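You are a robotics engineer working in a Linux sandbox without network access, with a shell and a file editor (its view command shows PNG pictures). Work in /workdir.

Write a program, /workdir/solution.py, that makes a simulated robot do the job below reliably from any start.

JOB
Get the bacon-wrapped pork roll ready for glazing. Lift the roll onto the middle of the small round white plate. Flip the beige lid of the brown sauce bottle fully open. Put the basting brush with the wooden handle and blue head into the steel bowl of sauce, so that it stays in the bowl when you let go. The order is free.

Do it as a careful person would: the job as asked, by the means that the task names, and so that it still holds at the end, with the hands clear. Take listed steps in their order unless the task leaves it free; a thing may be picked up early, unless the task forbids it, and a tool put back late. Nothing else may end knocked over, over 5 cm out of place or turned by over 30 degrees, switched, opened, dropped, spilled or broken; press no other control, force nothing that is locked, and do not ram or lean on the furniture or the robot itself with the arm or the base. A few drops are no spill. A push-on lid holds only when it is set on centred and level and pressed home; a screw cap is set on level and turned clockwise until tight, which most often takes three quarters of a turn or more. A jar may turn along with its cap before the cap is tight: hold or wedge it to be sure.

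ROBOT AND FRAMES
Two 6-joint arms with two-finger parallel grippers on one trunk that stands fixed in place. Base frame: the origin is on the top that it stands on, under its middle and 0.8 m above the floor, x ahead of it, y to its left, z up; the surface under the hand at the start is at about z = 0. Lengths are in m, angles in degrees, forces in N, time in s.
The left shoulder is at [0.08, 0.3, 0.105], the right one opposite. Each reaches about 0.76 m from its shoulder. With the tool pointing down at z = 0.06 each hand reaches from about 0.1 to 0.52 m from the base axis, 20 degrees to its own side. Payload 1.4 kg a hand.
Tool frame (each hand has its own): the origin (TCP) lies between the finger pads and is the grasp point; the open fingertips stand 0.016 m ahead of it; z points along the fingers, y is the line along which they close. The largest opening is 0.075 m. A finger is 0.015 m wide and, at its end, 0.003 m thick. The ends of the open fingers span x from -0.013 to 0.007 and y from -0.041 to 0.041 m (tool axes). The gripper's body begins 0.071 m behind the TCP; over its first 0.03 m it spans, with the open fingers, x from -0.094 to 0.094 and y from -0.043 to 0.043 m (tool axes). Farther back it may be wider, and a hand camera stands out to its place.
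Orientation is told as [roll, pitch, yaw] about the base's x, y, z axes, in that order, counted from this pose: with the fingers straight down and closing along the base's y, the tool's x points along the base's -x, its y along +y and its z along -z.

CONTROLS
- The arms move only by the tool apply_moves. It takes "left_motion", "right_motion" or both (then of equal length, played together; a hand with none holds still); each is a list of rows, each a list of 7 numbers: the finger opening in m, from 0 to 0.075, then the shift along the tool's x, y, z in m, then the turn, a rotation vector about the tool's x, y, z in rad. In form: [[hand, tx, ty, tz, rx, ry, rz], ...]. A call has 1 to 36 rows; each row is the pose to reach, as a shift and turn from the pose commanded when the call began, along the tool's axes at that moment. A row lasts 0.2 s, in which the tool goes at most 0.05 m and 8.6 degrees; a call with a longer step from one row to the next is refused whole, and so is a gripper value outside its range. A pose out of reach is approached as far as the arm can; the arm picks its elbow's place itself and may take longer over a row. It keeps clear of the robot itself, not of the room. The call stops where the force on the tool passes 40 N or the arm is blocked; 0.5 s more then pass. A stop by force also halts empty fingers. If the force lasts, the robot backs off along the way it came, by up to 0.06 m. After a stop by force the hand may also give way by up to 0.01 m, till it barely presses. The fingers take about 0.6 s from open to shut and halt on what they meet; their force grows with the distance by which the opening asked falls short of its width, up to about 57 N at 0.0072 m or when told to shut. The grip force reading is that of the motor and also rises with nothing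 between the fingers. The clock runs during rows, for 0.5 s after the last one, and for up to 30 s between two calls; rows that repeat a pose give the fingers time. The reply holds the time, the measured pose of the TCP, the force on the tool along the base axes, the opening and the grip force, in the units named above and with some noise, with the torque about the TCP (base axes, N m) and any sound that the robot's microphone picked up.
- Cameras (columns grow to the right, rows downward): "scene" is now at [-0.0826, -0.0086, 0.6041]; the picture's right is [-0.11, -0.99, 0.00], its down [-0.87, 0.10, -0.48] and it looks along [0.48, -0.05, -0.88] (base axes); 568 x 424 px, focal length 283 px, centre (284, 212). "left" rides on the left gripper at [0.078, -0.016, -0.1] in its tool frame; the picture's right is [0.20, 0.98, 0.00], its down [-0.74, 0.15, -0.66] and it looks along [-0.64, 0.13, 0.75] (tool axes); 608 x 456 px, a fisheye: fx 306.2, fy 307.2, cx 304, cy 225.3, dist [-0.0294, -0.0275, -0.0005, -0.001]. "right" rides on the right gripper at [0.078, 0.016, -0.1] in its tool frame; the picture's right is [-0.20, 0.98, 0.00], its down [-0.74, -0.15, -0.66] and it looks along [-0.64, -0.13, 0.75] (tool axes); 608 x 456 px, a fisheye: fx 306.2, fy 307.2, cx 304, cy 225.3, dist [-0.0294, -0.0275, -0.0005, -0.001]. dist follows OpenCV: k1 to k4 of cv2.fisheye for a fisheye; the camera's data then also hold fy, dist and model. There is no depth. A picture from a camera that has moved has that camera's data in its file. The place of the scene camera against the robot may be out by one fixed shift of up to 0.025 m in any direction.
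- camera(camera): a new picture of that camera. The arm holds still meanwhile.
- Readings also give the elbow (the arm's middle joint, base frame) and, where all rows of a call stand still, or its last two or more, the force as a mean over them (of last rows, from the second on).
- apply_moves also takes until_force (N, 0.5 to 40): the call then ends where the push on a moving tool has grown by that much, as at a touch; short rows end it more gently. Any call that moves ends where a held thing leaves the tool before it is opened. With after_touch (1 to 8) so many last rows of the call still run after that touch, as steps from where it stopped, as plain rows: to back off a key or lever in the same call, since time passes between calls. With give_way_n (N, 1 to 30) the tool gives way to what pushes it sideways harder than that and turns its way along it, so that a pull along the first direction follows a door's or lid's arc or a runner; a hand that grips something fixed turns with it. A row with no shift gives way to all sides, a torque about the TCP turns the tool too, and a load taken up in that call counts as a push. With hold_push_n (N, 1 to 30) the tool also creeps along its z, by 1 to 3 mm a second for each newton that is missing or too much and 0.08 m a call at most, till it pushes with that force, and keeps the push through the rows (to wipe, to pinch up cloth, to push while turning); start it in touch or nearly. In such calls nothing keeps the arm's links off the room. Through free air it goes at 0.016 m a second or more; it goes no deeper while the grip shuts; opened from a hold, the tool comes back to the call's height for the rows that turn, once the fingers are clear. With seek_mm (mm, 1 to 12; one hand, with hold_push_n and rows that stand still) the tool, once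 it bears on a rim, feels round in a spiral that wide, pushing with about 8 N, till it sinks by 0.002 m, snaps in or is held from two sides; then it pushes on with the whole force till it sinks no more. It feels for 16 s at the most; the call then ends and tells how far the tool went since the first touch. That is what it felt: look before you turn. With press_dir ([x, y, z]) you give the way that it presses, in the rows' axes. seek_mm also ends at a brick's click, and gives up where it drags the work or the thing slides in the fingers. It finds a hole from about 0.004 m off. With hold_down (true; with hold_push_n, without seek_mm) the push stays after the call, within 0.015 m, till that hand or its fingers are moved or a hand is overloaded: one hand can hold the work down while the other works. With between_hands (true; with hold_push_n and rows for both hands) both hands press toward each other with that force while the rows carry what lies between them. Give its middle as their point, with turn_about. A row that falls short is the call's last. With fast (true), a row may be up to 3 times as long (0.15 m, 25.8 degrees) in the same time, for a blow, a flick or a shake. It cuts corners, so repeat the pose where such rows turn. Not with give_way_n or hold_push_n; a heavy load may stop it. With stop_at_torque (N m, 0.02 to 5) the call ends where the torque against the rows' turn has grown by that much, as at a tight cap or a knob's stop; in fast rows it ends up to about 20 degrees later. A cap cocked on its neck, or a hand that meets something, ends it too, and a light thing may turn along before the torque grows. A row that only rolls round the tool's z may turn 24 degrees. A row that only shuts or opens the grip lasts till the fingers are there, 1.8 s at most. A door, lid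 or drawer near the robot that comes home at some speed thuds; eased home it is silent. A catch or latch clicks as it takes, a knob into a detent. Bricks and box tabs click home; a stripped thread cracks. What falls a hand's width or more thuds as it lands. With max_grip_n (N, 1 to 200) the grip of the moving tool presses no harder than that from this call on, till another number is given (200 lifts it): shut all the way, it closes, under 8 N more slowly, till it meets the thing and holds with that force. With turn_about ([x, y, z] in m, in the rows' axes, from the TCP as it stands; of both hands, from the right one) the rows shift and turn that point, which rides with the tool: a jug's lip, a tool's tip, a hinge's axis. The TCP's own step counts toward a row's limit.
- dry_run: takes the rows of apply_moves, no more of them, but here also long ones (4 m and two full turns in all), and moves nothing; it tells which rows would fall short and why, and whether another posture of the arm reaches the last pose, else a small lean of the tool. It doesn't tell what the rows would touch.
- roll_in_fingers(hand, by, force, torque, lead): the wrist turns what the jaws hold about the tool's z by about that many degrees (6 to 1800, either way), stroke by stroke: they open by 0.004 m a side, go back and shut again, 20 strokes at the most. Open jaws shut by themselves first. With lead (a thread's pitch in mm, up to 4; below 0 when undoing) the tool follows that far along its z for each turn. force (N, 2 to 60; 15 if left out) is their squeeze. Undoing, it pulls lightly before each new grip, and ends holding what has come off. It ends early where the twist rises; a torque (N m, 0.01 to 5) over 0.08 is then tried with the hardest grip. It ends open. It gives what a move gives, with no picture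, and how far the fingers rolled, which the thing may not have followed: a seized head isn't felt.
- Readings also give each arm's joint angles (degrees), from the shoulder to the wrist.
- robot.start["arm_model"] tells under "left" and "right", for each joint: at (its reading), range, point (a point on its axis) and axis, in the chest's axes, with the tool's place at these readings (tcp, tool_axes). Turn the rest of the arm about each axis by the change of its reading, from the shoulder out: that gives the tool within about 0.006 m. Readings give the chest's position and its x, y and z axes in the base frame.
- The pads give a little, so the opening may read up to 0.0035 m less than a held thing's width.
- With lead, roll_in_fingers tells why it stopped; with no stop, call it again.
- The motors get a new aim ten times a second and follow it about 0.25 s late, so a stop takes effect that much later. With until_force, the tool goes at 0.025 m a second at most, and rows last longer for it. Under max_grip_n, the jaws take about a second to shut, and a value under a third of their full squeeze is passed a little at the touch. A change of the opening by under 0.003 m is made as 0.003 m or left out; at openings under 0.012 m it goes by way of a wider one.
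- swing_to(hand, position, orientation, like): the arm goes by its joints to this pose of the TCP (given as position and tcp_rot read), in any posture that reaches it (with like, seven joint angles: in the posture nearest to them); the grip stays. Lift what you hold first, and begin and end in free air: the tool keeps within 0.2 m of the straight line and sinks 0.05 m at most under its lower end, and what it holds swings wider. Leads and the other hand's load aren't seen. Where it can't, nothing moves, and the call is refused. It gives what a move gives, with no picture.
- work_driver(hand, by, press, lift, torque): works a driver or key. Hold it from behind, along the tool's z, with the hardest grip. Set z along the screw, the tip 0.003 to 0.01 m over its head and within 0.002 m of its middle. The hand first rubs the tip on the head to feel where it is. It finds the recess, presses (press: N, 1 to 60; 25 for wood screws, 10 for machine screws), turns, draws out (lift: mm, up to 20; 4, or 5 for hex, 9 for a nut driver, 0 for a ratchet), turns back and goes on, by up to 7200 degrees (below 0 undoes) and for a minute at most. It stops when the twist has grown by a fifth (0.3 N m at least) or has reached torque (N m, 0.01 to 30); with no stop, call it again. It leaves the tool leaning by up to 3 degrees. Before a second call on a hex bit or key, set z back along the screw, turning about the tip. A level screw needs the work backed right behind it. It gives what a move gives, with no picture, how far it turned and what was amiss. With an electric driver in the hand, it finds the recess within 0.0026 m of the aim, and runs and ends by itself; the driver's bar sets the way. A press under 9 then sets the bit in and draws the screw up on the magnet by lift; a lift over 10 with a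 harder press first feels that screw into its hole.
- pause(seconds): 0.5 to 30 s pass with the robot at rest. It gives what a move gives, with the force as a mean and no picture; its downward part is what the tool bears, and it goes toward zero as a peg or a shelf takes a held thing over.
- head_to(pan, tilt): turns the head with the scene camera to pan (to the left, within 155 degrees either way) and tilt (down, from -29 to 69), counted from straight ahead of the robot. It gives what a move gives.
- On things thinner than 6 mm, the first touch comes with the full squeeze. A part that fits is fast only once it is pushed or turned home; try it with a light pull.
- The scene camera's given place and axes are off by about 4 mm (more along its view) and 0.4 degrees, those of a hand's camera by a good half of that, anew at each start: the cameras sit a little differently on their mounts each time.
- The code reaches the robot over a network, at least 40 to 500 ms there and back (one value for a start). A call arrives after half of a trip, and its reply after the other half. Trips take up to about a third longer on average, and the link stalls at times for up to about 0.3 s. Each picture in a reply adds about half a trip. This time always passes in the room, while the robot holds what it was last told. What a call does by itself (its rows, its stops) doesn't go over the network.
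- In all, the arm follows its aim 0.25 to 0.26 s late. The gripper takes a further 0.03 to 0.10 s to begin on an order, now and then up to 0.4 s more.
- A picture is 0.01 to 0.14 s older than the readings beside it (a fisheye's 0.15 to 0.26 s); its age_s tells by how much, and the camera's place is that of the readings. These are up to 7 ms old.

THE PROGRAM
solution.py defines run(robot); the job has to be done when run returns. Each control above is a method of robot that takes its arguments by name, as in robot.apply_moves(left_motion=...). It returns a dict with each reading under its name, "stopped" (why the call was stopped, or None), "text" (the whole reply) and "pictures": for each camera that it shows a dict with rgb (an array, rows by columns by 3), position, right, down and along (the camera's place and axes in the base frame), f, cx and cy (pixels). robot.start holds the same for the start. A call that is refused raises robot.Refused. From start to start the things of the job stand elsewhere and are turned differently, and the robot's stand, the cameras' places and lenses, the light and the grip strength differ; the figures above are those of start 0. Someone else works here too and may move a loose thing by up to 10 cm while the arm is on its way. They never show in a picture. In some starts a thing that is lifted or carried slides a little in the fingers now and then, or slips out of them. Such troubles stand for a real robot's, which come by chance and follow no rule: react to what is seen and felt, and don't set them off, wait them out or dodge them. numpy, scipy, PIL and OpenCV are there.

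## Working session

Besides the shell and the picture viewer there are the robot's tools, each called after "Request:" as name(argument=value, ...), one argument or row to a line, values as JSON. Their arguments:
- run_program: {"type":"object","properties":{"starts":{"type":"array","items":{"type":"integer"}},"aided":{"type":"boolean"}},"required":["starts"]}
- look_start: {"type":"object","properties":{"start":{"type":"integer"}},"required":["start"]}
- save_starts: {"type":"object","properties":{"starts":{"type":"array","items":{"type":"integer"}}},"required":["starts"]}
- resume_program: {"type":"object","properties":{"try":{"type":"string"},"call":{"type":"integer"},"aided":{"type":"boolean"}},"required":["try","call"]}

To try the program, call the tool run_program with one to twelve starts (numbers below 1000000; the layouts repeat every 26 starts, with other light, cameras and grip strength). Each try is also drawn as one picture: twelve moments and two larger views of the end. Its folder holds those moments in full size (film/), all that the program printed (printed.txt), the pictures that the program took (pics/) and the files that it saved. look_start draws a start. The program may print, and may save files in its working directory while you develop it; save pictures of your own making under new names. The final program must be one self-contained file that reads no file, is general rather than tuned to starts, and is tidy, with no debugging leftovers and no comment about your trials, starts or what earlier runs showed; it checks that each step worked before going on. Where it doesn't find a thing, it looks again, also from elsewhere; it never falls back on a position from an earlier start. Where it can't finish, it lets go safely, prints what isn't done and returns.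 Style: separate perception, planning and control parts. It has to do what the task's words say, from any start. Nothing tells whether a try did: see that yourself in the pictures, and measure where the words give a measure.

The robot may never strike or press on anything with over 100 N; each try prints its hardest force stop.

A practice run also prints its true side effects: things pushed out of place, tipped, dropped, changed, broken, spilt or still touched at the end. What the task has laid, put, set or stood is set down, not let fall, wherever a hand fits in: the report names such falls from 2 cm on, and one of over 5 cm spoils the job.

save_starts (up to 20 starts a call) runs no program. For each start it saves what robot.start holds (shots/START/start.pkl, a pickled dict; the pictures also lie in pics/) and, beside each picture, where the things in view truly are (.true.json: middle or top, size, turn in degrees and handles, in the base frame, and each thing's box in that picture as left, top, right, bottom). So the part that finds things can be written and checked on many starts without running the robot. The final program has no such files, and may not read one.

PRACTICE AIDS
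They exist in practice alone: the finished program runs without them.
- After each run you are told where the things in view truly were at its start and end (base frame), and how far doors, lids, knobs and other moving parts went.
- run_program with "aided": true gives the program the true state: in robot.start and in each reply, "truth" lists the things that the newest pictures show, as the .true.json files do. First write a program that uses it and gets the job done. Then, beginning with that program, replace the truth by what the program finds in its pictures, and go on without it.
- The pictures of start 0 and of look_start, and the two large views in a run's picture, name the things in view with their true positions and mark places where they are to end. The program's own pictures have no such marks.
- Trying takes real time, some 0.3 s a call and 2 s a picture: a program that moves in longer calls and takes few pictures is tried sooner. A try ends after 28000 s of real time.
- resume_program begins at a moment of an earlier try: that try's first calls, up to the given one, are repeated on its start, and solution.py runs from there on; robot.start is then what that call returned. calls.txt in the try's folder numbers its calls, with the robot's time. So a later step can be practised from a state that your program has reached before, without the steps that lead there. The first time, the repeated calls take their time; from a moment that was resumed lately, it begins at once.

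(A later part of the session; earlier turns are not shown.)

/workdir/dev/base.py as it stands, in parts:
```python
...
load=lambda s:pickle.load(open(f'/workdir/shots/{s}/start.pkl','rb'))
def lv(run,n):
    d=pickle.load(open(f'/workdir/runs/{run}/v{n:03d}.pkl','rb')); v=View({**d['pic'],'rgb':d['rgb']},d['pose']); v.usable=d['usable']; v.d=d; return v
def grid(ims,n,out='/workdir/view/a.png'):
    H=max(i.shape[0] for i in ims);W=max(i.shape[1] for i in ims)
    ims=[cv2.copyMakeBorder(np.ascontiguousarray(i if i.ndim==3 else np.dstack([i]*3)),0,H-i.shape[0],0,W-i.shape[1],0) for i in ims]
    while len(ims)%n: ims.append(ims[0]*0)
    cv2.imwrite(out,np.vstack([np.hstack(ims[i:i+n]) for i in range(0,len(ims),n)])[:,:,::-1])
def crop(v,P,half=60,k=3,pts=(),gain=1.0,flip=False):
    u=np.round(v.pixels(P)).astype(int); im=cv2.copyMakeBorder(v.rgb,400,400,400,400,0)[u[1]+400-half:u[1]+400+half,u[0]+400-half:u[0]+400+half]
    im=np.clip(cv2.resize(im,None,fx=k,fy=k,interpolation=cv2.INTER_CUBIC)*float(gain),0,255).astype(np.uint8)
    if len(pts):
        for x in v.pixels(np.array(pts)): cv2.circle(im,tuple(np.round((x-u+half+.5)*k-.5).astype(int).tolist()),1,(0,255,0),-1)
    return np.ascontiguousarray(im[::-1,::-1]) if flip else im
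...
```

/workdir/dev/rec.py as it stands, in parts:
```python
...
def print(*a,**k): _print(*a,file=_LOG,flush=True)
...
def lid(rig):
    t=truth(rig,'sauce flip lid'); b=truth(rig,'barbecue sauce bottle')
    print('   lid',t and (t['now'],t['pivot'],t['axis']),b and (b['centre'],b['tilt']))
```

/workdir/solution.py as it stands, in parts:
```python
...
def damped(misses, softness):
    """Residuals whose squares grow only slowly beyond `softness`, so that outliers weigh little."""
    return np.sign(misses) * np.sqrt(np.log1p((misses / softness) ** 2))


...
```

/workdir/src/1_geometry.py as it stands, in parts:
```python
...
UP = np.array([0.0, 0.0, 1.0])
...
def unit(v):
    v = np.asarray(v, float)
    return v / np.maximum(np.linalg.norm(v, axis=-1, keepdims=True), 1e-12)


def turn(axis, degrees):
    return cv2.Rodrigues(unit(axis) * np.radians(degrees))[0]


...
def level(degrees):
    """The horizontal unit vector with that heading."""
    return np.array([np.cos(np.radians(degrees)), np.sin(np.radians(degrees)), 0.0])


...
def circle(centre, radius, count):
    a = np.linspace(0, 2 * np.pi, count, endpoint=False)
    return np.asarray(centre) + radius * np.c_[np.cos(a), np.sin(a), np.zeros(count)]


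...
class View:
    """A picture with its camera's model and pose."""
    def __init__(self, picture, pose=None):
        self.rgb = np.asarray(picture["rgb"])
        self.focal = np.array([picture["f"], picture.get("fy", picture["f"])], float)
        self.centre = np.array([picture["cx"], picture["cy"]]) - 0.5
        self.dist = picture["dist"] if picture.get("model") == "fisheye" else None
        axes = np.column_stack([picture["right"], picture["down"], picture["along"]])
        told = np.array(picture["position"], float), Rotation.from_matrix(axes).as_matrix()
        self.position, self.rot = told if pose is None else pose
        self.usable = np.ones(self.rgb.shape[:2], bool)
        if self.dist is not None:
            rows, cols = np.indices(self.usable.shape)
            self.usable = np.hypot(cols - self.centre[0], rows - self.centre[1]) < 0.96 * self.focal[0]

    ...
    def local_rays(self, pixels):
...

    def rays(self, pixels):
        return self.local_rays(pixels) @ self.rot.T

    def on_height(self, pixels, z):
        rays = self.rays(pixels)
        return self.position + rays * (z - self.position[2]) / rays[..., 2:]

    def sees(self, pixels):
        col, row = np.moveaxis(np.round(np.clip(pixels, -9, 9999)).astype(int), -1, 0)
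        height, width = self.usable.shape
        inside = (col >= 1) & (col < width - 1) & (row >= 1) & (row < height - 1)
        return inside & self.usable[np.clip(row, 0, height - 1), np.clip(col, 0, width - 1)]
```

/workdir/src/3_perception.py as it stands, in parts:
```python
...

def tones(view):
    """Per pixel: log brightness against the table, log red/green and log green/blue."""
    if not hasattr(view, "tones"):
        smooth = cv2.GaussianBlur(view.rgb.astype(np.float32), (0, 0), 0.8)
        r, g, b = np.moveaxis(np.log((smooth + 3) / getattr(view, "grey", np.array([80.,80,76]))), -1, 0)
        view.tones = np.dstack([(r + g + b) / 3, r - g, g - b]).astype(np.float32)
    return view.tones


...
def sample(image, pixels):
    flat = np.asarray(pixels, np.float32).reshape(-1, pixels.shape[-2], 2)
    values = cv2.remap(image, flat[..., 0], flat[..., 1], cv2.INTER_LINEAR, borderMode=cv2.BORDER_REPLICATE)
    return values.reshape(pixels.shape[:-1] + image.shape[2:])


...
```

```bash
cd /workdir && cat >> dev/base.py <<'EOF'
def ds(s,run='015'):
    r=f'{run}_start{s}'; n=len(glob.glob(f'/workdir/runs/{r}/v*.pkl'))
    V=[lv(r,k) for k in range(1,n+1)]; S=View(pickle.load(open(f'/workdir/runs/{r}/scene.pk','rb'))[0]); S.d=dict(hand='scene')
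    o=np.array([0,[0,-.1,-.05][s%3],0])
    T=dict(roll=o+[.438,.284,.043],plate=o+[.38,-.02,.006],cap=o+[.24,.1,.194],brush=o+[.251,-.171,.022],bowl=o+[.44,-.185,.053])
    for h,vs in (('left',V[:7]),('right',V[7:14]),('scene',[S])):
        g=table_colour(vs)
        for v in V+[S]:
            if v.d['hand']==h: v.grey=g
    return V,S,T
ALL=(3,4,5,6,7,8,9,10,11,12); FULL=(3,5,6,8,9,12)
EOF
python3 - <<'EOF'
s=open('/workdir/src/3_perception.py').read()
s=s.replace('def tones(view):','''def table_colour(views):
    """The commonest near-grey colour on the table in one camera's pictures."""
    spots = np.stack(np.meshgrid(np.arange(0.1, 0.5, 0.005), np.arange(-0.4, 0.4, 0.005), [0]), -1)
    colours = []
    for view in views:
        pixels = view.pixels(spots.reshape(-1, 3))
        col, row = np.round(pixels[view.sees(pixels)]).astype(int).T
        colours.append(cv2.blur(view.rgb, (5, 5))[row, col])
    colours = np.vstack(colours) + 3.0
    colours = colours[(colours.min(1) > 40) & (colours.max(1) < 190)]
    chroma = -np.diff(np.log(colours))
    middle = np.zeros(2)
    for reach in (0.25, 0.12, 0.06, 0.06):
        near = np.linalg.norm(chroma - middle, axis=1) < reach
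        middle = np.median(chroma[near], axis=0)
    return np.exp(np.log(colours[near]).mean(0))


def tones(view):''')
open('/workdir/src/3_perception.py','w').write(s)
EOF
cat > /tmp/v.py <<'EOF'
exec(open('/workdir/dev/base.py').read())
for s in ALL:
    V,S,T=ds(s); print(s,V[0].grey.round(0),V[7].grey.round(0),S.grey.round(0))
V,S,T=ds(3)
grid([cv2.resize(v.rgb[:300],None,fx=.6,fy=.6,interpolation=cv2.INTER_AREA) for v in V],5)
EOF
python3 /tmp/v.py
```

```text
3 [95. 92. 86.] [92. 92. 90.] [123. 119. 111.]
4 [84. 85. 79.] [93. 91. 87.] [106. 108. 104.]
5 [83. 83. 78.] [93. 93. 88.] [103. 100.  94.]
6 [85. 84. 79.] [93. 94. 90.] [ 99. 102.  99.]
7 [88. 89. 83.] [87. 88. 85.] [108. 109. 103.]
8 [86. 85. 78.] [94. 92. 88.] [114. 116. 112.]
9 [95. 93. 86.] [94. 96. 91.] [108. 110. 103.]
10 [85. 85. 81.] [91. 87. 82.] [107. 106.  99.]
11 [83. 84. 82.] [97. 96. 94.] [129. 125. 120.]
12 [84. 82. 77.] [95. 92. 87.] [114. 105.  94.]
```

View /workdir/view/a.png

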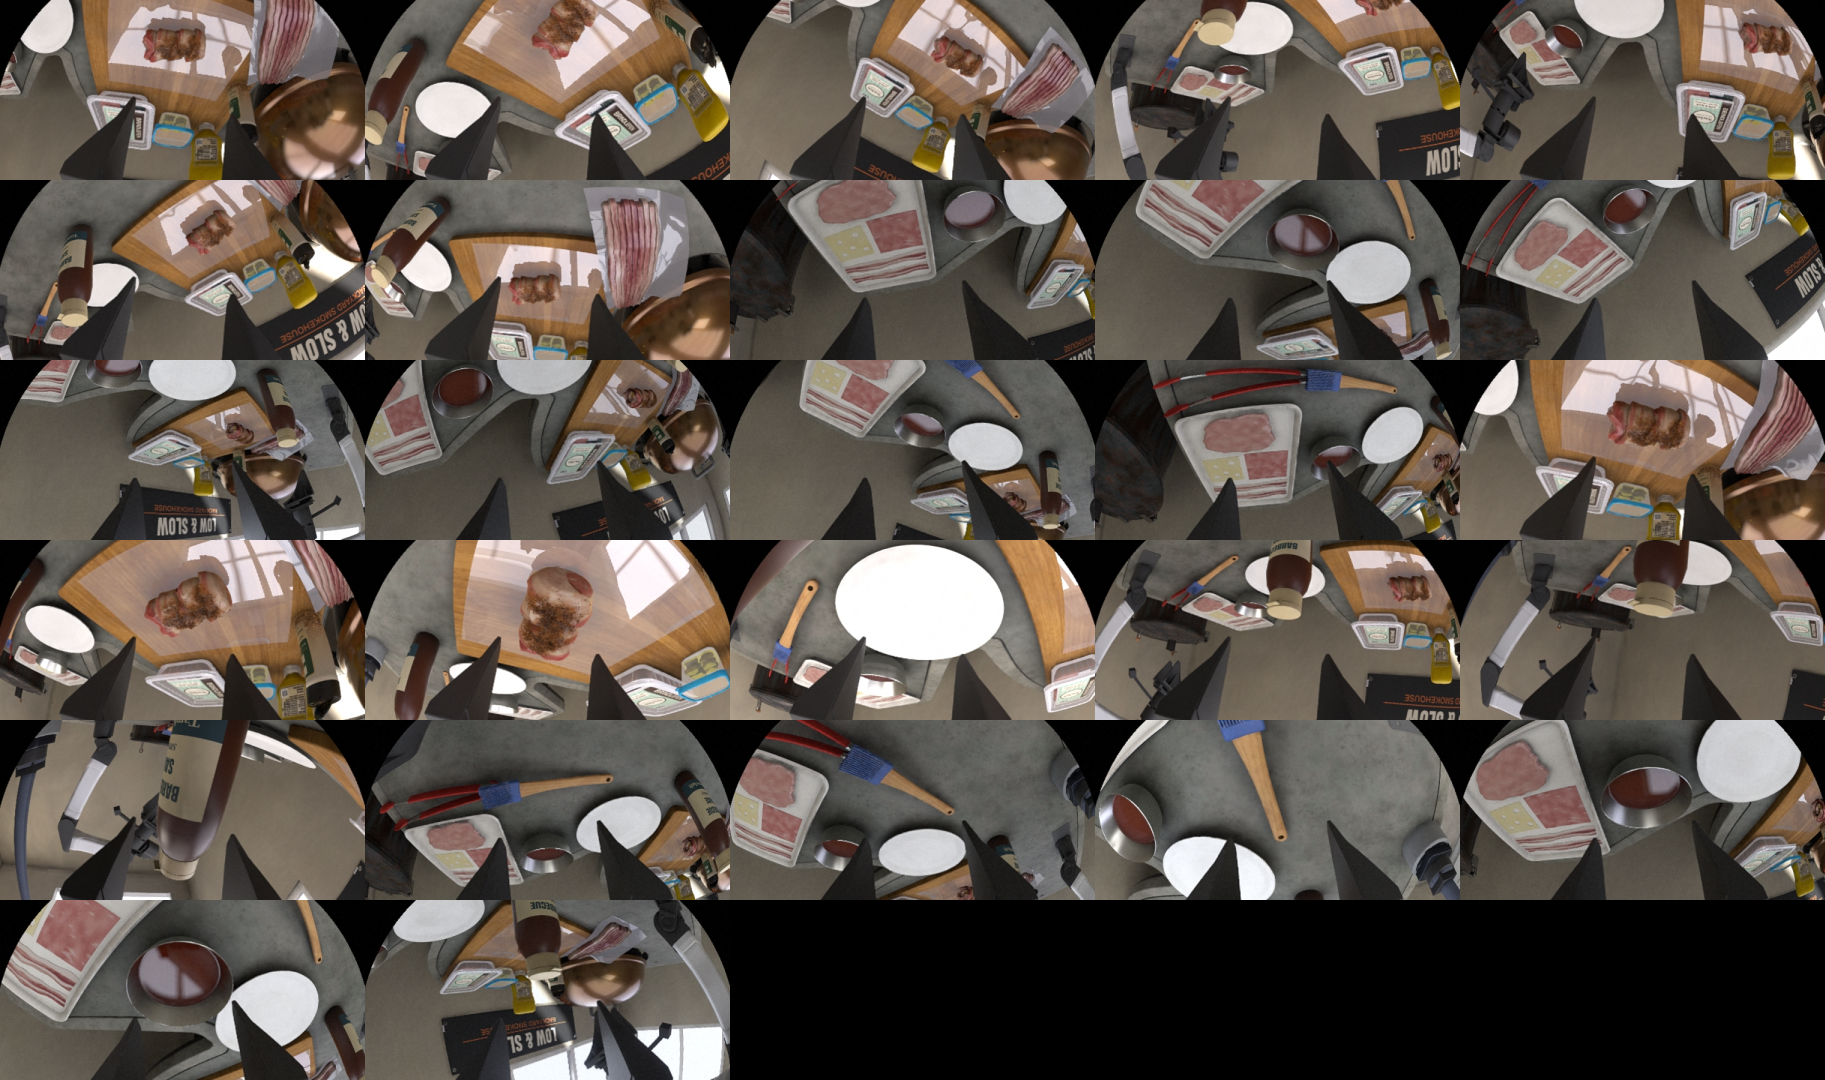

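```bash
cd /workdir && cat > /tmp/v.py <<'EOF'
exec(open('/workdir/dev/base.py').read())
from collections import defaultdict
rng=np.random.default_rng(0); D=defaultdict(list)
def add(name,v,P):
    u=v.pixels(P); ok=v.sees(u)
    if ok.any(): D[name].append(sample(tones(v),u[ok][None])[0])
box=lambda c,s:c+rng.uniform(-1,1,(300,3))*s
for s in FULL:
    V,S,T=ds(s)
    for n in (1,3,6,7,15,16,17): add('roll',V[n-1],box(T['roll'],[.013,.035,.01]))
    for n in (1,3,15,16,17):
        add('bag',V[n-1],box(T['roll']+[.08,0,-.023],[.02,.08,0])); add('bag',V[n-1],box(T['roll']+[-.065,0,-.023],[.02,.08,0]))
        add('board',V[n-1],box(T['roll']+[.15,-.22,-.023],[.05,.01,0]))
    for n in (18,25,14,9): add('plate',V[n-1],box(T['plate'],[.04,.04,0]))
    for n in (19,20,27,4): add('cap',V[n-1],box(T['cap']-[0,0,.012],[.006,.006,.004])); add('brown',V[n-1],box(T['cap']-[0,0,.05],[.008,.008,.004]))
    for n in (22,23,24): add('wood',V[n-1],box(T['brush']+[0,.01,0],[.003,.015,0])); add('blue',V[n-1],box(T['brush']+[0,-.07,.015],[.005,.015,0]))
    for n in (25,26,8,9): add('sauce',V[n-1],box(T['bowl']-[-.005,0,.03],[.015,.015,0]))
    for n in (25,8,14): add('cutlet',V[n-1],box(T['roll']+[-.062,-.67,-.035],[.015,.04,0])); add('ham',V[n-1],box(T['roll']+[.05,-.62,-.04],[.03,.03,0]))
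    for n in (1,7): add('slab',V[n-1],box(T['roll']+[-.08,.19,-.01],[.05,.02,0]))
    add('S roll',S,box(T['roll'],[.005,.02,.0])); add('S sauce',S,box(T['bowl']-[0,0,.03],[.01,.01,0]));add('S plate',S,box(T['plate'],[.04,.04,0]))
for k,x in D.items():
    x=np.vstack(x); print(f'{k:8}',*[np.percentile(x[:,i],[2,15,50,85,98]).round(2) for i in range(3)])
ims=[]
for s,n in ((3,15),(5,17),(8,16),(12,17)):
    V,S,T=ds(s); v=V[n-1]; t=tones(v); u=v.pixels(T['roll']).round().astype(int); sl=np.s_[max(0,u[1]-100):u[1]+100,u[0]-130:u[0]+130]
    ims+=[v.rgb[sl]]+[np.clip(x[sl],0,255).astype(np.uint8) for x in ((t[...,0]+1)*120,t[...,1]*300,(t[...,2]+.2)*300)]
grid(ims,8)
EOF
python3 /tmp/v.py
```

```text
roll     [-0.77 -0.5  -0.23  0.11  0.39] [0.16 0.27 0.38 0.46 0.57] [-0.01  0.12  0.25  0.39  0.52]
bag      [-0.36  0.25  0.46  0.79  0.94] [0.02 0.05 0.15 0.19 0.48] [-0.09 -0.06  0.05  0.1   0.35]
board    [-0.27 -0.11  0.04  0.24  0.44] [-0.02 -0.01  0.    0.02  0.06] [-0.01 -0.    0.01  0.03  0.07]
plate    [0.73 0.79 0.83 0.97 1.04] [-0.03 -0.01  0.    0.    0.01] [-0.07 -0.06 -0.04 -0.04 -0.03]
cap      [-0.33 -0.17  0.08  0.47  0.73] [0.07 0.08 0.1  0.12 0.13] [0.14 0.17 0.2  0.24 0.27]
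brown    [-1.16 -1.02 -0.83 -0.58  0.01] [0.1  0.33 0.45 0.51 0.57] [-0.09  0.01  0.11  0.17  0.2 ]
wood     [-0.05  0.14  0.27  0.34  0.41] [0.   0.17 0.25 0.27 0.28] [-0.02  0.2   0.31  0.34  0.36]
blue     [-0.54 -0.43 -0.33 -0.19  0.06] [-0.29 -0.25 -0.22 -0.18 -0.15] [-0.53 -0.51 -0.48 -0.44 -0.4 ]
sauce    [-0.92 -0.67  0.25  0.38  0.49] [0.05 0.08 0.11 0.57 0.71] [-0.11 -0.1  -0.05  0.12  0.29]
cutlet   [0.11 0.16 0.22 0.29 0.35] [0.24 0.26 0.29 0.31 0.33] [0.01 0.02 0.03 0.04 0.05]
ham      [-0.01  0.06  0.14  0.23  0.32] [0.26 0.34 0.39 0.43 0.46] [-0.02 -0.01  0.    0.01  0.02]
slab     [-0.39 -0.16  0.09  0.35  0.6 ] [0.13 0.23 0.38 0.5  0.61] [-0.17 -0.12 -0.08 -0.03 -0.  ]
S roll   [-0.57 -0.41 -0.19 -0.01  0.1 ] [0.26 0.35 0.39 0.45 0.61] [0.02 0.14 0.25 0.38 0.43]
S sauce  [-0.76 -0.73 -0.68 -0.65  0.23] [0.04 0.66 0.7  0.74 0.74] [-0.05  0.19  0.25  0.28  0.31]
S plate  [0.78 0.78 0.85 0.87 0.88] [-0.05 -0.04 -0.02  0.01  0.01] [-0.07 -0.07 -0.06 -0.05 -0.04]
```

View /workdir/view/a.png

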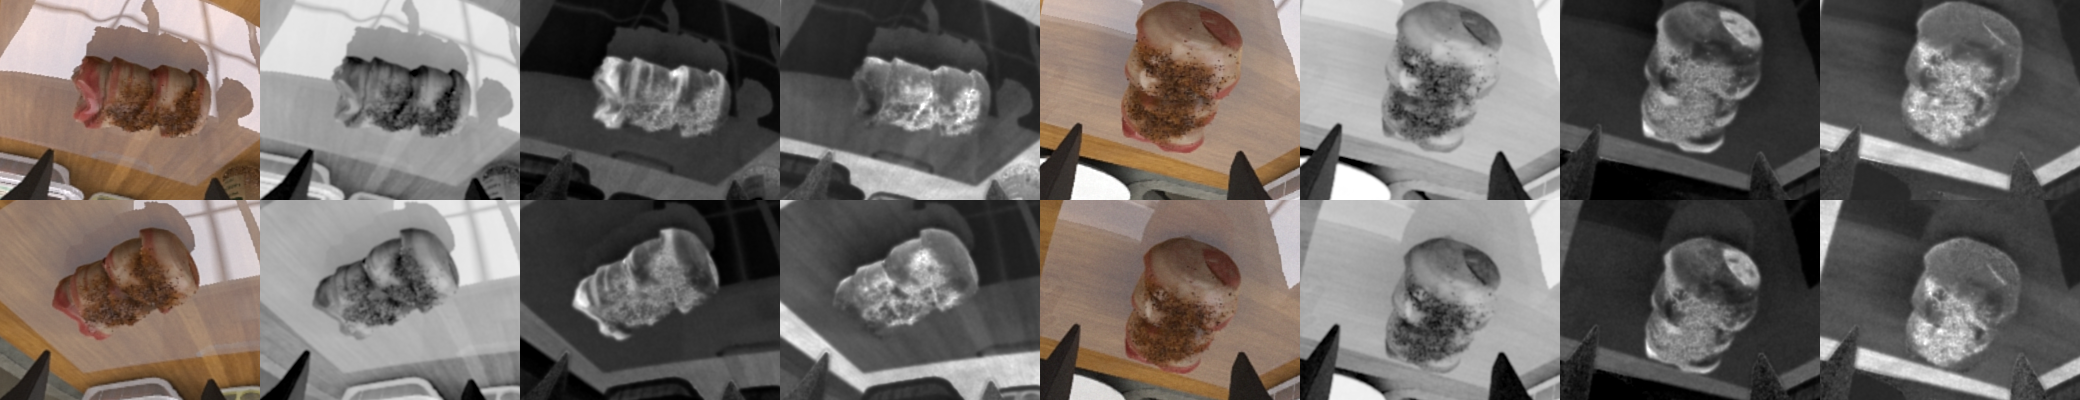

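```bash
cd /workdir && cat > /tmp/v.py <<'EOF'
exec(open('/workdir/dev/base.py').read())
ims=[]
for s,n in ((3,22),(3,23),(3,24),(5,23),(6,23)):
    V,S,T=ds(s); v=V[n-1]
    d=turn(np.cross(level(-92),UP),11)@level(-92); side=level(-2); nrm=np.cross(d,side); nrm*=np.sign(nrm[2])
    a,b=np.meshgrid(np.arange(-.12,.12,.0002),np.arange(-.025,.025,.0002))
    P=T['brush']+a[...,None]*d+b[...,None]*side
    im=np.clip(sample(v.rgb,v.pixels(P))*1.5,0,255).astype(np.uint8)
    im[:8,::50]=255; im[:16,600]=255; im[::25,:8]=255
    ims.append(im[::1])
grid(ims,1)
EOF
python3 /tmp/v.py
```

```text
(no output)
```

View /workdir/view/a.png

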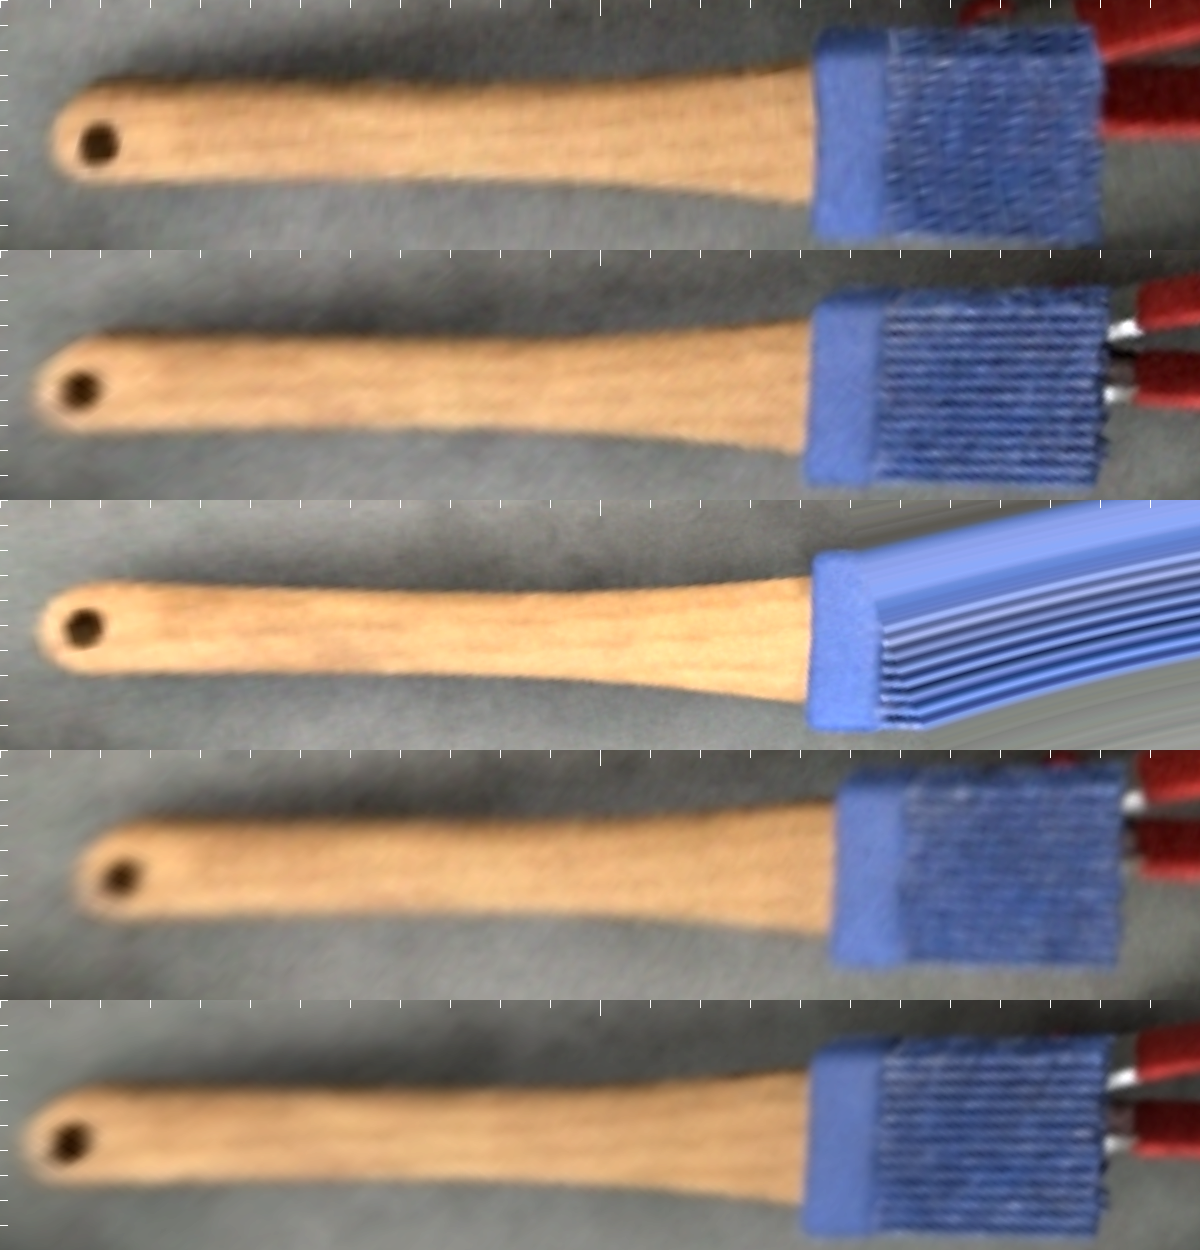

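```bash
cd /workdir && cat > src/3_perception.py <<'EOF'


# ---------------------------------------------------------------------------
# Perception: colours, outlines and the five things
# ---------------------------------------------------------------------------

# A colour is a set of boxes over the three tones, see `tones`.
WHITE = (((0.55, 1.6), (-0.04, 0.03), (-0.09, 0.01)),)
BEIGE = (((-0.4, 1.0), (0.07, 0.14), (0.15, 0.3)), ((0.65, 1.3), (0.02, 0.12), (0.08, 0.2)))
BROWN = (((-1.6, -0.45), (0.25, 0.65), (-0.02, 0.22)),)
TEAL = (((-1.2, -0.2), (-0.7, -0.15), (-0.25, 0.0)),)
WOOD = (((-0.3, 0.9), (0.17, 0.31), (0.24, 0.4)),)
BLUE = (((-0.9, 0.7), (-0.35, -0.12), (-0.6, -0.32)),)
SAUCE = (((-1.1, 0.7), (0.08, 0.8), (-0.12, 0.32)),)
MEAT = (((-1.1, 0.4), (0.3, 0.75), (0.04, 0.42)), ((-0.7, 0.5), (0.18, 0.3), (0.19, 0.28)))
CRUST = (((-1.0, 0.05), (0.32, 0.55), (0.24, 0.5)),)

WORKSPACE = np.array([0.38, 0.0]), np.array([0.27, 0.56])


def table_colour(views):
    """The commonest near-grey colour on the table in one camera's pictures."""
    spots = np.mgrid[0.1:0.5:0.005, -0.4:0.4:0.005, 0:1].reshape(3, -1).T
    colours = []
    for view in views:
        pixels = view.pixels(spots)
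        col, row = np.round(pixels[view.sees(pixels)]).astype(int).T
        colours.append(cv2.blur(view.rgb, (5, 5))[row, col])
    colours = np.vstack(colours) + 3.0
    colours = colours[(colours.min(1) > 30) & (colours.max(1) < 200)]
    chroma = -np.diff(np.log(colours))
    middle = np.zeros(2)
    for reach in (0.25, 0.12, 0.06, 0.06):
        near = np.linalg.norm(chroma - middle, axis=1) < reach
        if not near.any():
            return np.full(3, 90.0)
        middle = np.median(chroma[near], axis=0)
    return np.exp(np.log(colours[near]).mean(0))


def tones(view):
    """Per pixel, against the table's colour: log brightness, log red/green, log green/blue."""
    if "tones" not in view.maps:
        smooth = cv2.GaussianBlur(view.rgb.astype(np.float32), (0, 0), 0.8)
        r, g, b = np.moveaxis(np.log((smooth + 3) / view.grey), -1, 0)
        view.maps["tones"] = np.dstack([(r + g + b) / 3, r - g, g - b]).astype(np.float32)
    return view.maps["tones"]


def likeness(view, colour):
    """From 0 to 1 per pixel: how well it fits the colour."""
    if colour not in view.maps:
        best = 0.0
        for box in colour:
            low, high = np.float32(box).T
            outside = np.maximum(np.maximum(low - tones(view), tones(view) - high), 0)
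            outside /= np.float32([0.15, 0.035, 0.035])
            best = np.maximum(best, np.exp(-0.5 * np.einsum("ijk,ijk->ij", outside, outside)))
        view.maps[colour] = best
    return view.maps[colour]


def sample(image, pixels):
    flat = np.asarray(pixels, np.float32).reshape(-1, pixels.shape[-2], 2)
    values = cv2.remap(image, flat[..., 0], flat[..., 1], cv2.INTER_LINEAR,
                       borderMode=cv2.BORDER_REPLICATE)
    return values.reshape(pixels.shape[:-1] + image.shape[2:])


class Overhead:
    """Pictures laid out on level planes and averaged, for a coarse search."""

    CELL = 0.003

    def __init__(self, views, centre, half):
        self.views = views
        self.spots = np.stack(np.meshgrid(*(np.arange(c - h, c + h, self.CELL)
                                            for c, h in zip(centre, half))), -1)
        self.planes = {}

    def _average(self, z, layer):
        if z not in self.planes:
            points = np.dstack([self.spots, np.full(self.spots.shape[:2], z)])
            pixels = [np.float32(view.pixels(points)) for view in self.views]
            self.planes[z] = [(view, at, view.sees(at)) for view, at in zip(self.views, pixels)]
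        total = sum(np.atleast_3d(layer(view, at)) * seen[..., None]
                    for view, at, seen in self.planes[z])
        count = sum(seen for _, _, seen in self.planes[z]) + 0.2
        return np.float32(total / count[..., None])

    def colour(self, colour, z):
        return self._average(z, lambda view, at: sample(likeness(view, colour), at))[..., 0]

    def _offsets(self, reach):
        steps = self.CELL * np.arange(-int(reach / self.CELL) - 1, int(reach / self.CELL) + 2)
        return np.meshgrid(steps, steps)

    @staticmethod
    def _mean(layer, kernel):
        return cv2.filter2D(layer, -1, np.float32(kernel / np.abs(kernel).sum()),
                            borderType=cv2.BORDER_CONSTANT)

    def ring(self, layer, inner, outer):
        radius = np.hypot(*self._offsets(outer))
        return self._mean(layer, (radius >= inner) & (radius <= outer))

    def strip(self, layer, direction, start, end, inner, outer):
        """The mean from `start` to `end` along a heading, from `inner` to `outer` on both sides."""
        x, y = self._offsets(np.hypot(max(abs(start), abs(end)), outer))
        c, s, _ = level(direction)
        along, across = c * x + s * y, np.abs(c * y - s * x)
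        return self._mean(layer, (along >= start) & (along <= end) & (across >= inner) & (across <= outer))

    def roundness(self, z, radius):
        """How far edges follow a level circle round each spot."""
        def directions(view, at):
            flat = sample(tones(view), at)
            gx, gy = cv2.Sobel(flat, -1, 1, 0), cv2.Sobel(flat, -1, 0, 1)
            strength = (gx * gx + gy * gy).sum(-1, keepdims=True) + 0.15
            return np.dstack([(gx * gx - gy * gy).sum(-1), (2 * gx * gy).sum(-1)]) / strength

        edges = self._average(z, directions)
        x, y = self._offsets(radius + 0.009)
        band = np.exp(-0.5 * ((np.hypot(x, y) - radius) / 0.003) ** 2)
        twice = 2 * np.arctan2(y, x)
        return np.maximum(self._mean(edges[..., 0], band * np.cos(twice))
                          + self._mean(edges[..., 1], band * np.sin(twice)), 0)

    def peaks(self, scores, count=3):
        """The best spots, well apart, in a stack of score maps: (x, y, index of the map)."""
        scores = np.array(scores)
        best, found = scores.max(0), []
        least = 0.35 * best.max()
        while len(found) < count and best.max() > max(least, 1e-3):
            row, col = np.unravel_index(best.argmax(), best.shape)
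            found.append((*self.spots[row, col], scores[:, row, col].argmax()))
            best[np.linalg.norm(self.spots - self.spots[row, col], axis=-1) < 0.035] = 0
        return found


def outward(loop):
    along = unit(np.roll(loop, -1, 0) - np.roll(loop, 1, 0))
    normals = np.c_[along[:, 1], -along[:, 0]]
    return normals * np.sign(((loop - loop.mean(0)) * normals).sum())


def edge_offsets(view, colour, pixels, normals, reach):
    """Along each outward normal: where a colour ends at an edge, and whether it does."""
    steps = np.arange(-reach - 3.5, reach + 3.6, 0.5)
    where = pixels[:, None] + normals[:, None] * steps[:, None]
    values = sample(tones(view), where)
    change = np.linalg.norm(values[:, 8:-6] - values[:, 6:-8], axis=-1)
    score = np.sqrt(change) * (1 - 0.4 * (steps[7:-7] / reach) ** 2)
    if colour:
        like = ndimage.uniform_filter1d(sample(likeness(view, colour), where), 5)
        score *= like[:, 2:-12] * (1 - 0.8 * like[:, 12:-2])
    score = score[:, 1:-1] * (change[:, 1:-1] >= np.maximum(change[:, :-2], change[:, 2:]))
    index, best = np.arange(len(score)), score.argmax(1)
    before, peak, after = (change[index, best + k] for k in range(3))
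    fine = np.clip(0.5 * (before - after) / np.minimum(before - 2 * peak + after, -1e-6), -1, 1)
    return steps[best + 8] + 0.5 * fine, score[index, best] > (0.09 if colour else 0.2)


def damped(misses, softness):
    """Residuals whose squares grow only slowly beyond `softness`, so that outliers weigh little."""
    return np.sign(misses) * np.sqrt(np.log1p((misses / softness) ** 2))


def cylinder_outline(view, start, end, radius, arc=16, side=12):
    """The silhouette of a cylinder, as a loop of points."""
    axis = unit(end - start)
    beyond = (view.position - start) @ axis
    toward = view.position - start - beyond * axis
    half = np.arccos(min(1.0, radius / max(np.linalg.norm(toward), 1e-6)))
    near, far = np.linspace(-half, half, arc), -np.linspace(half, 2 * np.pi - half, arc)
    first = far if beyond < 0 else near
    last = far if beyond > np.linalg.norm(end - start) else near
    between = np.linspace(0, 1, side + 2)[1:-1]
    a = np.r_[first, np.full(side, half), last[::-1], np.full(side, -half)][:, None]
    share = np.r_[np.zeros(arc), between, np.ones(arc), between[::-1]][:, None]
    return start + share * (end - start) + radius * (np.cos(a) * unit(toward)
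                                                     + np.sin(a) * np.cross(axis, unit(toward)))


class Thing:
    """Something to be found. Its `state` begins with x, y and z of its reference point."""

    name = ""
    spread = ()       # how far each number of the state may stray from a guess
    tolerance = 0.0015  # how far the real outline may lie from the modelled one
    enough = 0.5      # share of the outline that has to be seen for a find

    def __init__(self):
        self.state = None

    @property
    def place(self):
        return self.state[:3]

    def guesses(self, overhead):
        raise NotImplementedError

    def loops(self, view, state):
        """The outline in that view: loops of points, each with the colour inside or None."""
        raise NotImplementedError

    def _points(self, view, state):
        return view.pixels(np.vstack([loop for loop, _ in self.loops(view, state)]))

    def _edges(self, view, state, reach):
        """Edge pixels near the outline, the outline's normals, which were found, which are in view."""
        reach = float(np.clip(reach * view.scale(state[:3]), 2.5, 40))
        parts = []
        for loop, colour in self.loops(view, state):
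            pixels = view.pixels(loop)
            normals = outward(pixels)
            offsets, found = edge_offsets(view, colour, pixels, normals, reach)
            hits = pixels + normals * offsets[:, None]
            seen = view.sees(pixels) & view.sees(hits + 3 * normals) & view.sees(hits - 3 * normals)
            parts.append((hits, normals, found & seen, seen))
        return [np.concatenate(column) for column in zip(*parts)]

    def fit(self, views, guess, spread=None):
        """Moves the outline onto the pictures' edges: the state and the share that fits."""
        guess = np.asarray(guess, float)
        spread = np.asarray(self.spread if spread is None else spread)
        shown = [view.sees(self._points(view, guess)).mean() for view in views]
        worth = [share ** 2 * view.scale(guess[:3]) for share, view in zip(shown, views)]
        views = [views[k] for k in np.argsort(worth)[::-1][:5] if shown[k] > 0.25]
        if not views:
            return guess, 0.0
        shift = np.zeros(len(guess))
        slack = [0.7 + self.tolerance * view.scale(guess[:3]) for view in views]
        for reach in (0.012, 0.008, 0.004, 0.002):
            edges = [self._edges(view, guess + shift * spread, reach + self.tolerance) for view in views]
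            if sum(found.sum() for _, _, found, _ in edges) < 12:
                return guess, 0.0

            def misses(trial):
                return np.concatenate([
                    ((self._points(view, guess + trial * spread) - hits) * normals).sum(1)[found] / give
                    for view, give, (hits, normals, found, _) in zip(views, slack, edges)])

            softness = max(0.6, 0.3 * reach / self.tolerance)
            shift = least_squares(lambda trial: np.r_[damped(misses(trial), softness), 0.5 * trial],
                                  shift, max_nfev=12, ftol=1e-3).x
        seen = max(sum(seen.sum() for *_, seen in edges), 0.4 * len(edges[0][0]))
        return guess + shift * spread, float((np.abs(misses(shift)) < 1).sum() / seen)

    def detect(self, views, centre=WORKSPACE[0], half=WORKSPACE[1]):
        """The best fitting state in that area, or None."""
        fits = [self.fit(views, guess) for guess in self.guesses(Overhead(views, centre, half))]
        state, support = max(fits, key=lambda fit: fit[1], default=(None, 0.0))
        self.support = support
        return state if support >= self.enough else None


class Plate(Thing):
    """State: the middle of its rim."""

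    name = "plate"
    RADIUS, HEIGHT, FLOOR = 0.09, 0.02, 0.006
    spread = (0.02, 0.02, 0.004)

    def guesses(self, overhead):
        white = overhead.colour(WHITE, self.HEIGHT)
        contrast = (overhead.ring(white, 0.6 * self.RADIUS, 0.92 * self.RADIUS)
                    - overhead.ring(white, 1.08 * self.RADIUS, 1.25 * self.RADIUS))
        score = contrast * overhead.roundness(self.HEIGHT, self.RADIUS)
        return [(x, y, self.HEIGHT) for x, y, _ in overhead.peaks([score])]

    def loops(self, view, state):
        return [(circle(state[:3], self.RADIUS, 72), WHITE)]


class Bowl(Thing):
    """State: the middle of its rim."""

    name = "bowl"
    RADIUS, HEIGHT = 0.059, 0.053
    spread = (0.02, 0.02, 0.004)

    def guesses(self, overhead):
        sauce = overhead.colour(SAUCE, 0.6 * self.HEIGHT)
        around = overhead.ring(sauce, self.RADIUS, 1.25 * self.RADIUS)
        contrast = overhead.ring(sauce, 0, 0.6 * self.RADIUS) - 0.7 * around
        score = contrast * overhead.roundness(self.HEIGHT, self.RADIUS)
        return [(x, y, self.HEIGHT) for x, y, _ in overhead.peaks([score])]

    def loops(self, view, state):
        return [(circle(state[:3], self.RADIUS, 72), None)]


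class Roll(Thing):
    """State: its middle and the heading of its length."""

    name = "roll"
    RADIUS, LENGTH = 0.025, 0.095
    spread = (0.02, 0.02, 0.012, 20)
    tolerance = 0.0035

    def guesses(self, overhead):
        cases = [(z, direction) for z in (0.028, 0.045) for direction in range(0, 180, 15)]
        layers = {z: (overhead.colour(MEAT, z), overhead.colour(CRUST, z + 0.6 * self.RADIUS))
                  for z, _ in cases[::12]}
        scores = []
        for z, direction in cases:
            meat, crust = layers[z]
            half, radius = self.LENGTH / 2, self.RADIUS
            body = overhead.strip(meat, direction, -half, half, 0, 0.9 * radius)
            around = overhead.strip(meat, direction, -half, half, 1.5 * radius, 2.2 * radius)
            ends = overhead.ring(meat, 1.35 * half, 1.7 * half)
            top = overhead.strip(crust, direction, -0.7 * half, 0.7 * half, 0, 0.6 * radius)
            scores.append((body - 0.6 * (around + ends)) * (0.1 + top))
        return [(x, y, *cases[k]) for x, y, k in overhead.peaks(scores)]

    def loops(self, view, state):
        half = level(state[3]) * self.LENGTH / 2
        return [(cylinder_outline(view, state[:3] - half, state[:3] + half, self.RADIUS, 14, 20), MEAT)]


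class Brush(Thing):
    """State: its middle, then heading and slope of the way from the handle to the head."""

    name = "brush"
    HALF_LENGTH, FERRULE, HEAD_HALF_WIDTH, HALF_THICKNESS = 0.103, 0.047, 0.0175, 0.0045
    HANDLE = ((-0.103, -0.101, -0.097, -0.09, -0.05, -0.02, 0.0, 0.02, 0.047),
              (0.001, 0.0055, 0.0083, 0.0091, 0.0085, 0.008, 0.0085, 0.0098, 0.0122))
    spread = (0.02, 0.02, 0.015, 15, 12)

    @staticmethod
    def axes(state):
        """Columns: toward the head, across, and the normal of its flat side."""
        return turn(UP, state[3]) @ turn([0, 1, 0], -state[4])

    def guesses(self, overhead):
        # Heights of the ferrule's edge and slopes: flat, propped up, in the bowl, leaning on it.
        stances = ((0.006, 0), (0.03, 10), (0.036, -28), (0.065, 25))
        cases, scores = [], []
        for z, slope in stances:
            rise, run = np.sin(np.radians(slope)), np.cos(np.radians(slope))
            blue = overhead.colour(BLUE, z + 0.008 * rise)
            woods = [(s, overhead.colour(WOOD, round(z + s * rise, 3))) for s in (-0.025, -0.075)]
            for direction in range(0, 360, 10):
                head = overhead.strip(blue, direction, 0.002, 0.018, 0, 0.014)
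                handle = sum(overhead.strip(wood, direction, (s - 0.024) * run, (s + 0.024) * run, 0, 0.007)
                             for s, wood in woods)
                cases.append((z, direction, slope))
                scores.append(head * handle)
        found = [(x, y, *cases[k]) for x, y, k in overhead.peaks(scores)]
        return [(*(state[:3] - self.FERRULE * self.axes(state)[:, 0]), *state[3:])
                for state in np.array(found)]

    def loops(self, view, state):
        s = np.r_[self.HANDLE[0][:3], np.linspace(-0.09, self.FERRULE - 0.003, 22)]
        side = np.c_[s, np.interp(s, *self.HANDLE)]
        across = np.linspace(1, -1, 7)
        handle = np.vstack([side, np.c_[np.full(5, self.FERRULE), 0.012 * across[1:-1]], side[::-1] * [1, -1]])
        side = np.c_[np.linspace(self.FERRULE + 0.003, self.HALF_LENGTH - 0.003, 7), np.full(7, self.HEAD_HALF_WIDTH)]
        head = np.vstack([side, np.c_[np.full(7, self.HALF_LENGTH), 0.015 * across], side[::-1] * [1, -1],
                          np.c_[np.full(7, self.FERRULE), -0.015 * across]])
        axes = self.axes(state)
        loops = []
        for flat, colour in ((handle, WOOD), (head, BLUE)):
            # Where its side wall shows, the lower edge is the silhouette; elsewhere the upper one.
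            sight = unit((view.position - state[:3]) @ axes - np.c_[flat, np.zeros(len(flat))])
            facing = np.tanh(4 * (outward(flat) * sight[:, :2]).sum(1)) * np.sign(sight[:, 2])
            depth = np.where(np.isclose(flat[:, 0], self.FERRULE), -np.sign(sight[:, 2]), facing)
            loops.append((state[:3] + np.c_[flat, -0.7 * self.HALF_THICKNESS * depth] @ axes.T, colour))
        return loops


class Bottle(Thing):
    """State: the middle of the seam under its lid."""

    name = "bottle"
    RADIUS, SEAM = 0.03, 0.187
    CAP_RADIUS, CAP_HEIGHT, LID_HEIGHT = 0.021, 0.018, 0.007
    PROFILE = ((-0.165, -0.055, -0.045, -0.035, -0.025, -0.019),
               (0.03, 0.03, 0.029, 0.0265, 0.0225, 0.019))
    spread = (0.02, 0.02, 0.004)

    def guesses(self, overhead):
        beige = overhead.colour(BEIGE, self.SEAM - 0.005)
        cap = overhead.ring(beige, 0, 0.7 * self.CAP_RADIUS) - 0.7 * overhead.ring(beige, 0.03, 0.04)
        shoulder = overhead.ring(overhead.colour(BROWN, self.SEAM - 0.06), 0, 0.7 * self.RADIUS)
        return [(x, y, self.SEAM) for x, y, _ in overhead.peaks([cap * shoulder])]

    def loops(self, view, state):
        toward = view.position - state[:3]
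        z = np.linspace(-0.15, -0.022, 20)
        radius = np.interp(z, *self.PROFILE)
        flare = np.gradient(radius, z) * (toward[2] - z)
        half = np.arccos(np.clip((radius + flare) / np.hypot(*toward[:2]), -1, 1))
        body = np.c_[np.r_[half, -half[::-1]], np.r_[radius, radius[::-1]], np.r_[z, z[::-1]]]
        half = np.arccos(min(1.0, self.CAP_RADIUS / np.hypot(*toward[:2])))
        z = np.linspace(-self.CAP_HEIGHT, 0, 10)[1:]
        cap = np.c_[np.r_[np.full(9, half), np.arcsin(np.linspace(0.95, -0.95, 22)) * half / (np.pi / 2), np.full(9, -half)],
                    np.full(40, self.CAP_RADIUS), np.r_[z[::-1], np.full(22, -self.CAP_HEIGHT), z]]
        loops = []
        for (a, r, z), colour in ((body.T, BROWN + BEIGE + TEAL), (cap.T, BEIGE)):
            a = a + np.arctan2(toward[1], toward[0])
            loops.append((state[:3] + np.c_[r * np.cos(a), r * np.sin(a), z], colour))
        return loops
EOF
python3 - <<'EOF'
s=open('/workdir/src/1_geometry.py').read()
s=s.replace('''        self.usable = np.ones(self.rgb.shape[:2], bool)
''','''        self.grey = np.full(3, 90.0)
        self.maps = {}
        self.usable = np.ones(self.rgb.shape[:2], bool)
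''')
s=s.replace('''    def rays(self, pixels):
        return self.local_rays(pixels) @ self.rot.T

    def on_height(self, pixels, z):
        rays = self.rays(pixels)
        return self.position + rays * (z - self.position[2]) / rays[..., 2:]
''','''    def scale(self, point):
        """Pixels per metre at that point."""
        return self.focal[0] / np.linalg.norm(point - self.position)
''')
open('/workdir/src/1_geometry.py','w').write(s)
EOF
cat >> dev/base.py <<'EOF'
def show(th,v,x,half=110,k=2,gain=1.3):
    return crop(v,x[:3],half,k,np.vstack([l for l,_ in th.loops(v,np.array(x,float))]),gain)
EOF
cat > /tmp/v.py <<'EOF'
exec(open('/workdir/dev/base.py').read())
for s in (3,4,5):
    V,S,T=ds(s)
    for th,key,dz in ((Plate(),'plate',.014),(Bowl(),'bowl',0),(Roll(),'roll',0),(Brush(),'brush',0),(Bottle(),'cap',-.007)):
        out=[]
        for vs in (V[:14],[S]):
            t=time.time(); x=th.detect(vs)
            out+=[None if x is None else np.r_[(x[:3]-T[key]-[0,0,dz])*1000,x[3:]].round(0),round(th.support,2),'%.1fs'%(time.time()-t)]
        print(s,th.name,*out)
EOF
python3 /tmp/v.py
```

```text
3 plate None 0.33 0.4s None 0.35 0.1s
3 bowl [-1.  2. -6.] 0.82 0.3s [ -7. -16.  11.] 0.92 0.0s
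3 roll [ -4.  -1.   9. 101.] 0.6 0.8s [-24. -23.  23. 100.] 0.93 0.3s
3 brush None 0.41 2.2s [ -5. -17.   2. 262.  21.] 0.98 1.1s
3 bottle [-1. -9.  4.] 0.59 0.6s [ -9. -12.   8.] 0.85 0.1s
4 plate None 0.27 0.3s None 0.33 0.0s
4 bowl [12. 12.  5.] 0.7 0.3s [ 2.  7. 10.] 0.93 0.0s
4 roll [-1. -4.  3. 99.] 0.72 0.7s [-17.   2.  25. 101.] 0.91 0.3s
4 brush [  4.   4.  10. 270.  11.] 0.52 1.9s [ 11.  -1. -12. 262.  20.] 0.95 1.1s
4 bottle [ 2. -6.  2.] 0.52 0.6s [-2. 10.  6.] 0.86 0.1s
5 plate None 0.27 0.3s None 0.38 0.0s
5 bowl [-0.  7. -7.] 0.72 0.3s [ -8. -10.  -1.] 0.93 0.0s
5 roll [  2. -14.  -3. 103.] 0.64 0.8s [-32. -16.  18. 101.] 0.96 0.3s
5 brush None 0.42 2.1s [ -2. -14. -18. 265.  18.] 1.0 1.1s
5 bottle [-4. -7. 12.] 0.54 0.4s [-11.  -6.  -4.] 0.8 0.1s
```

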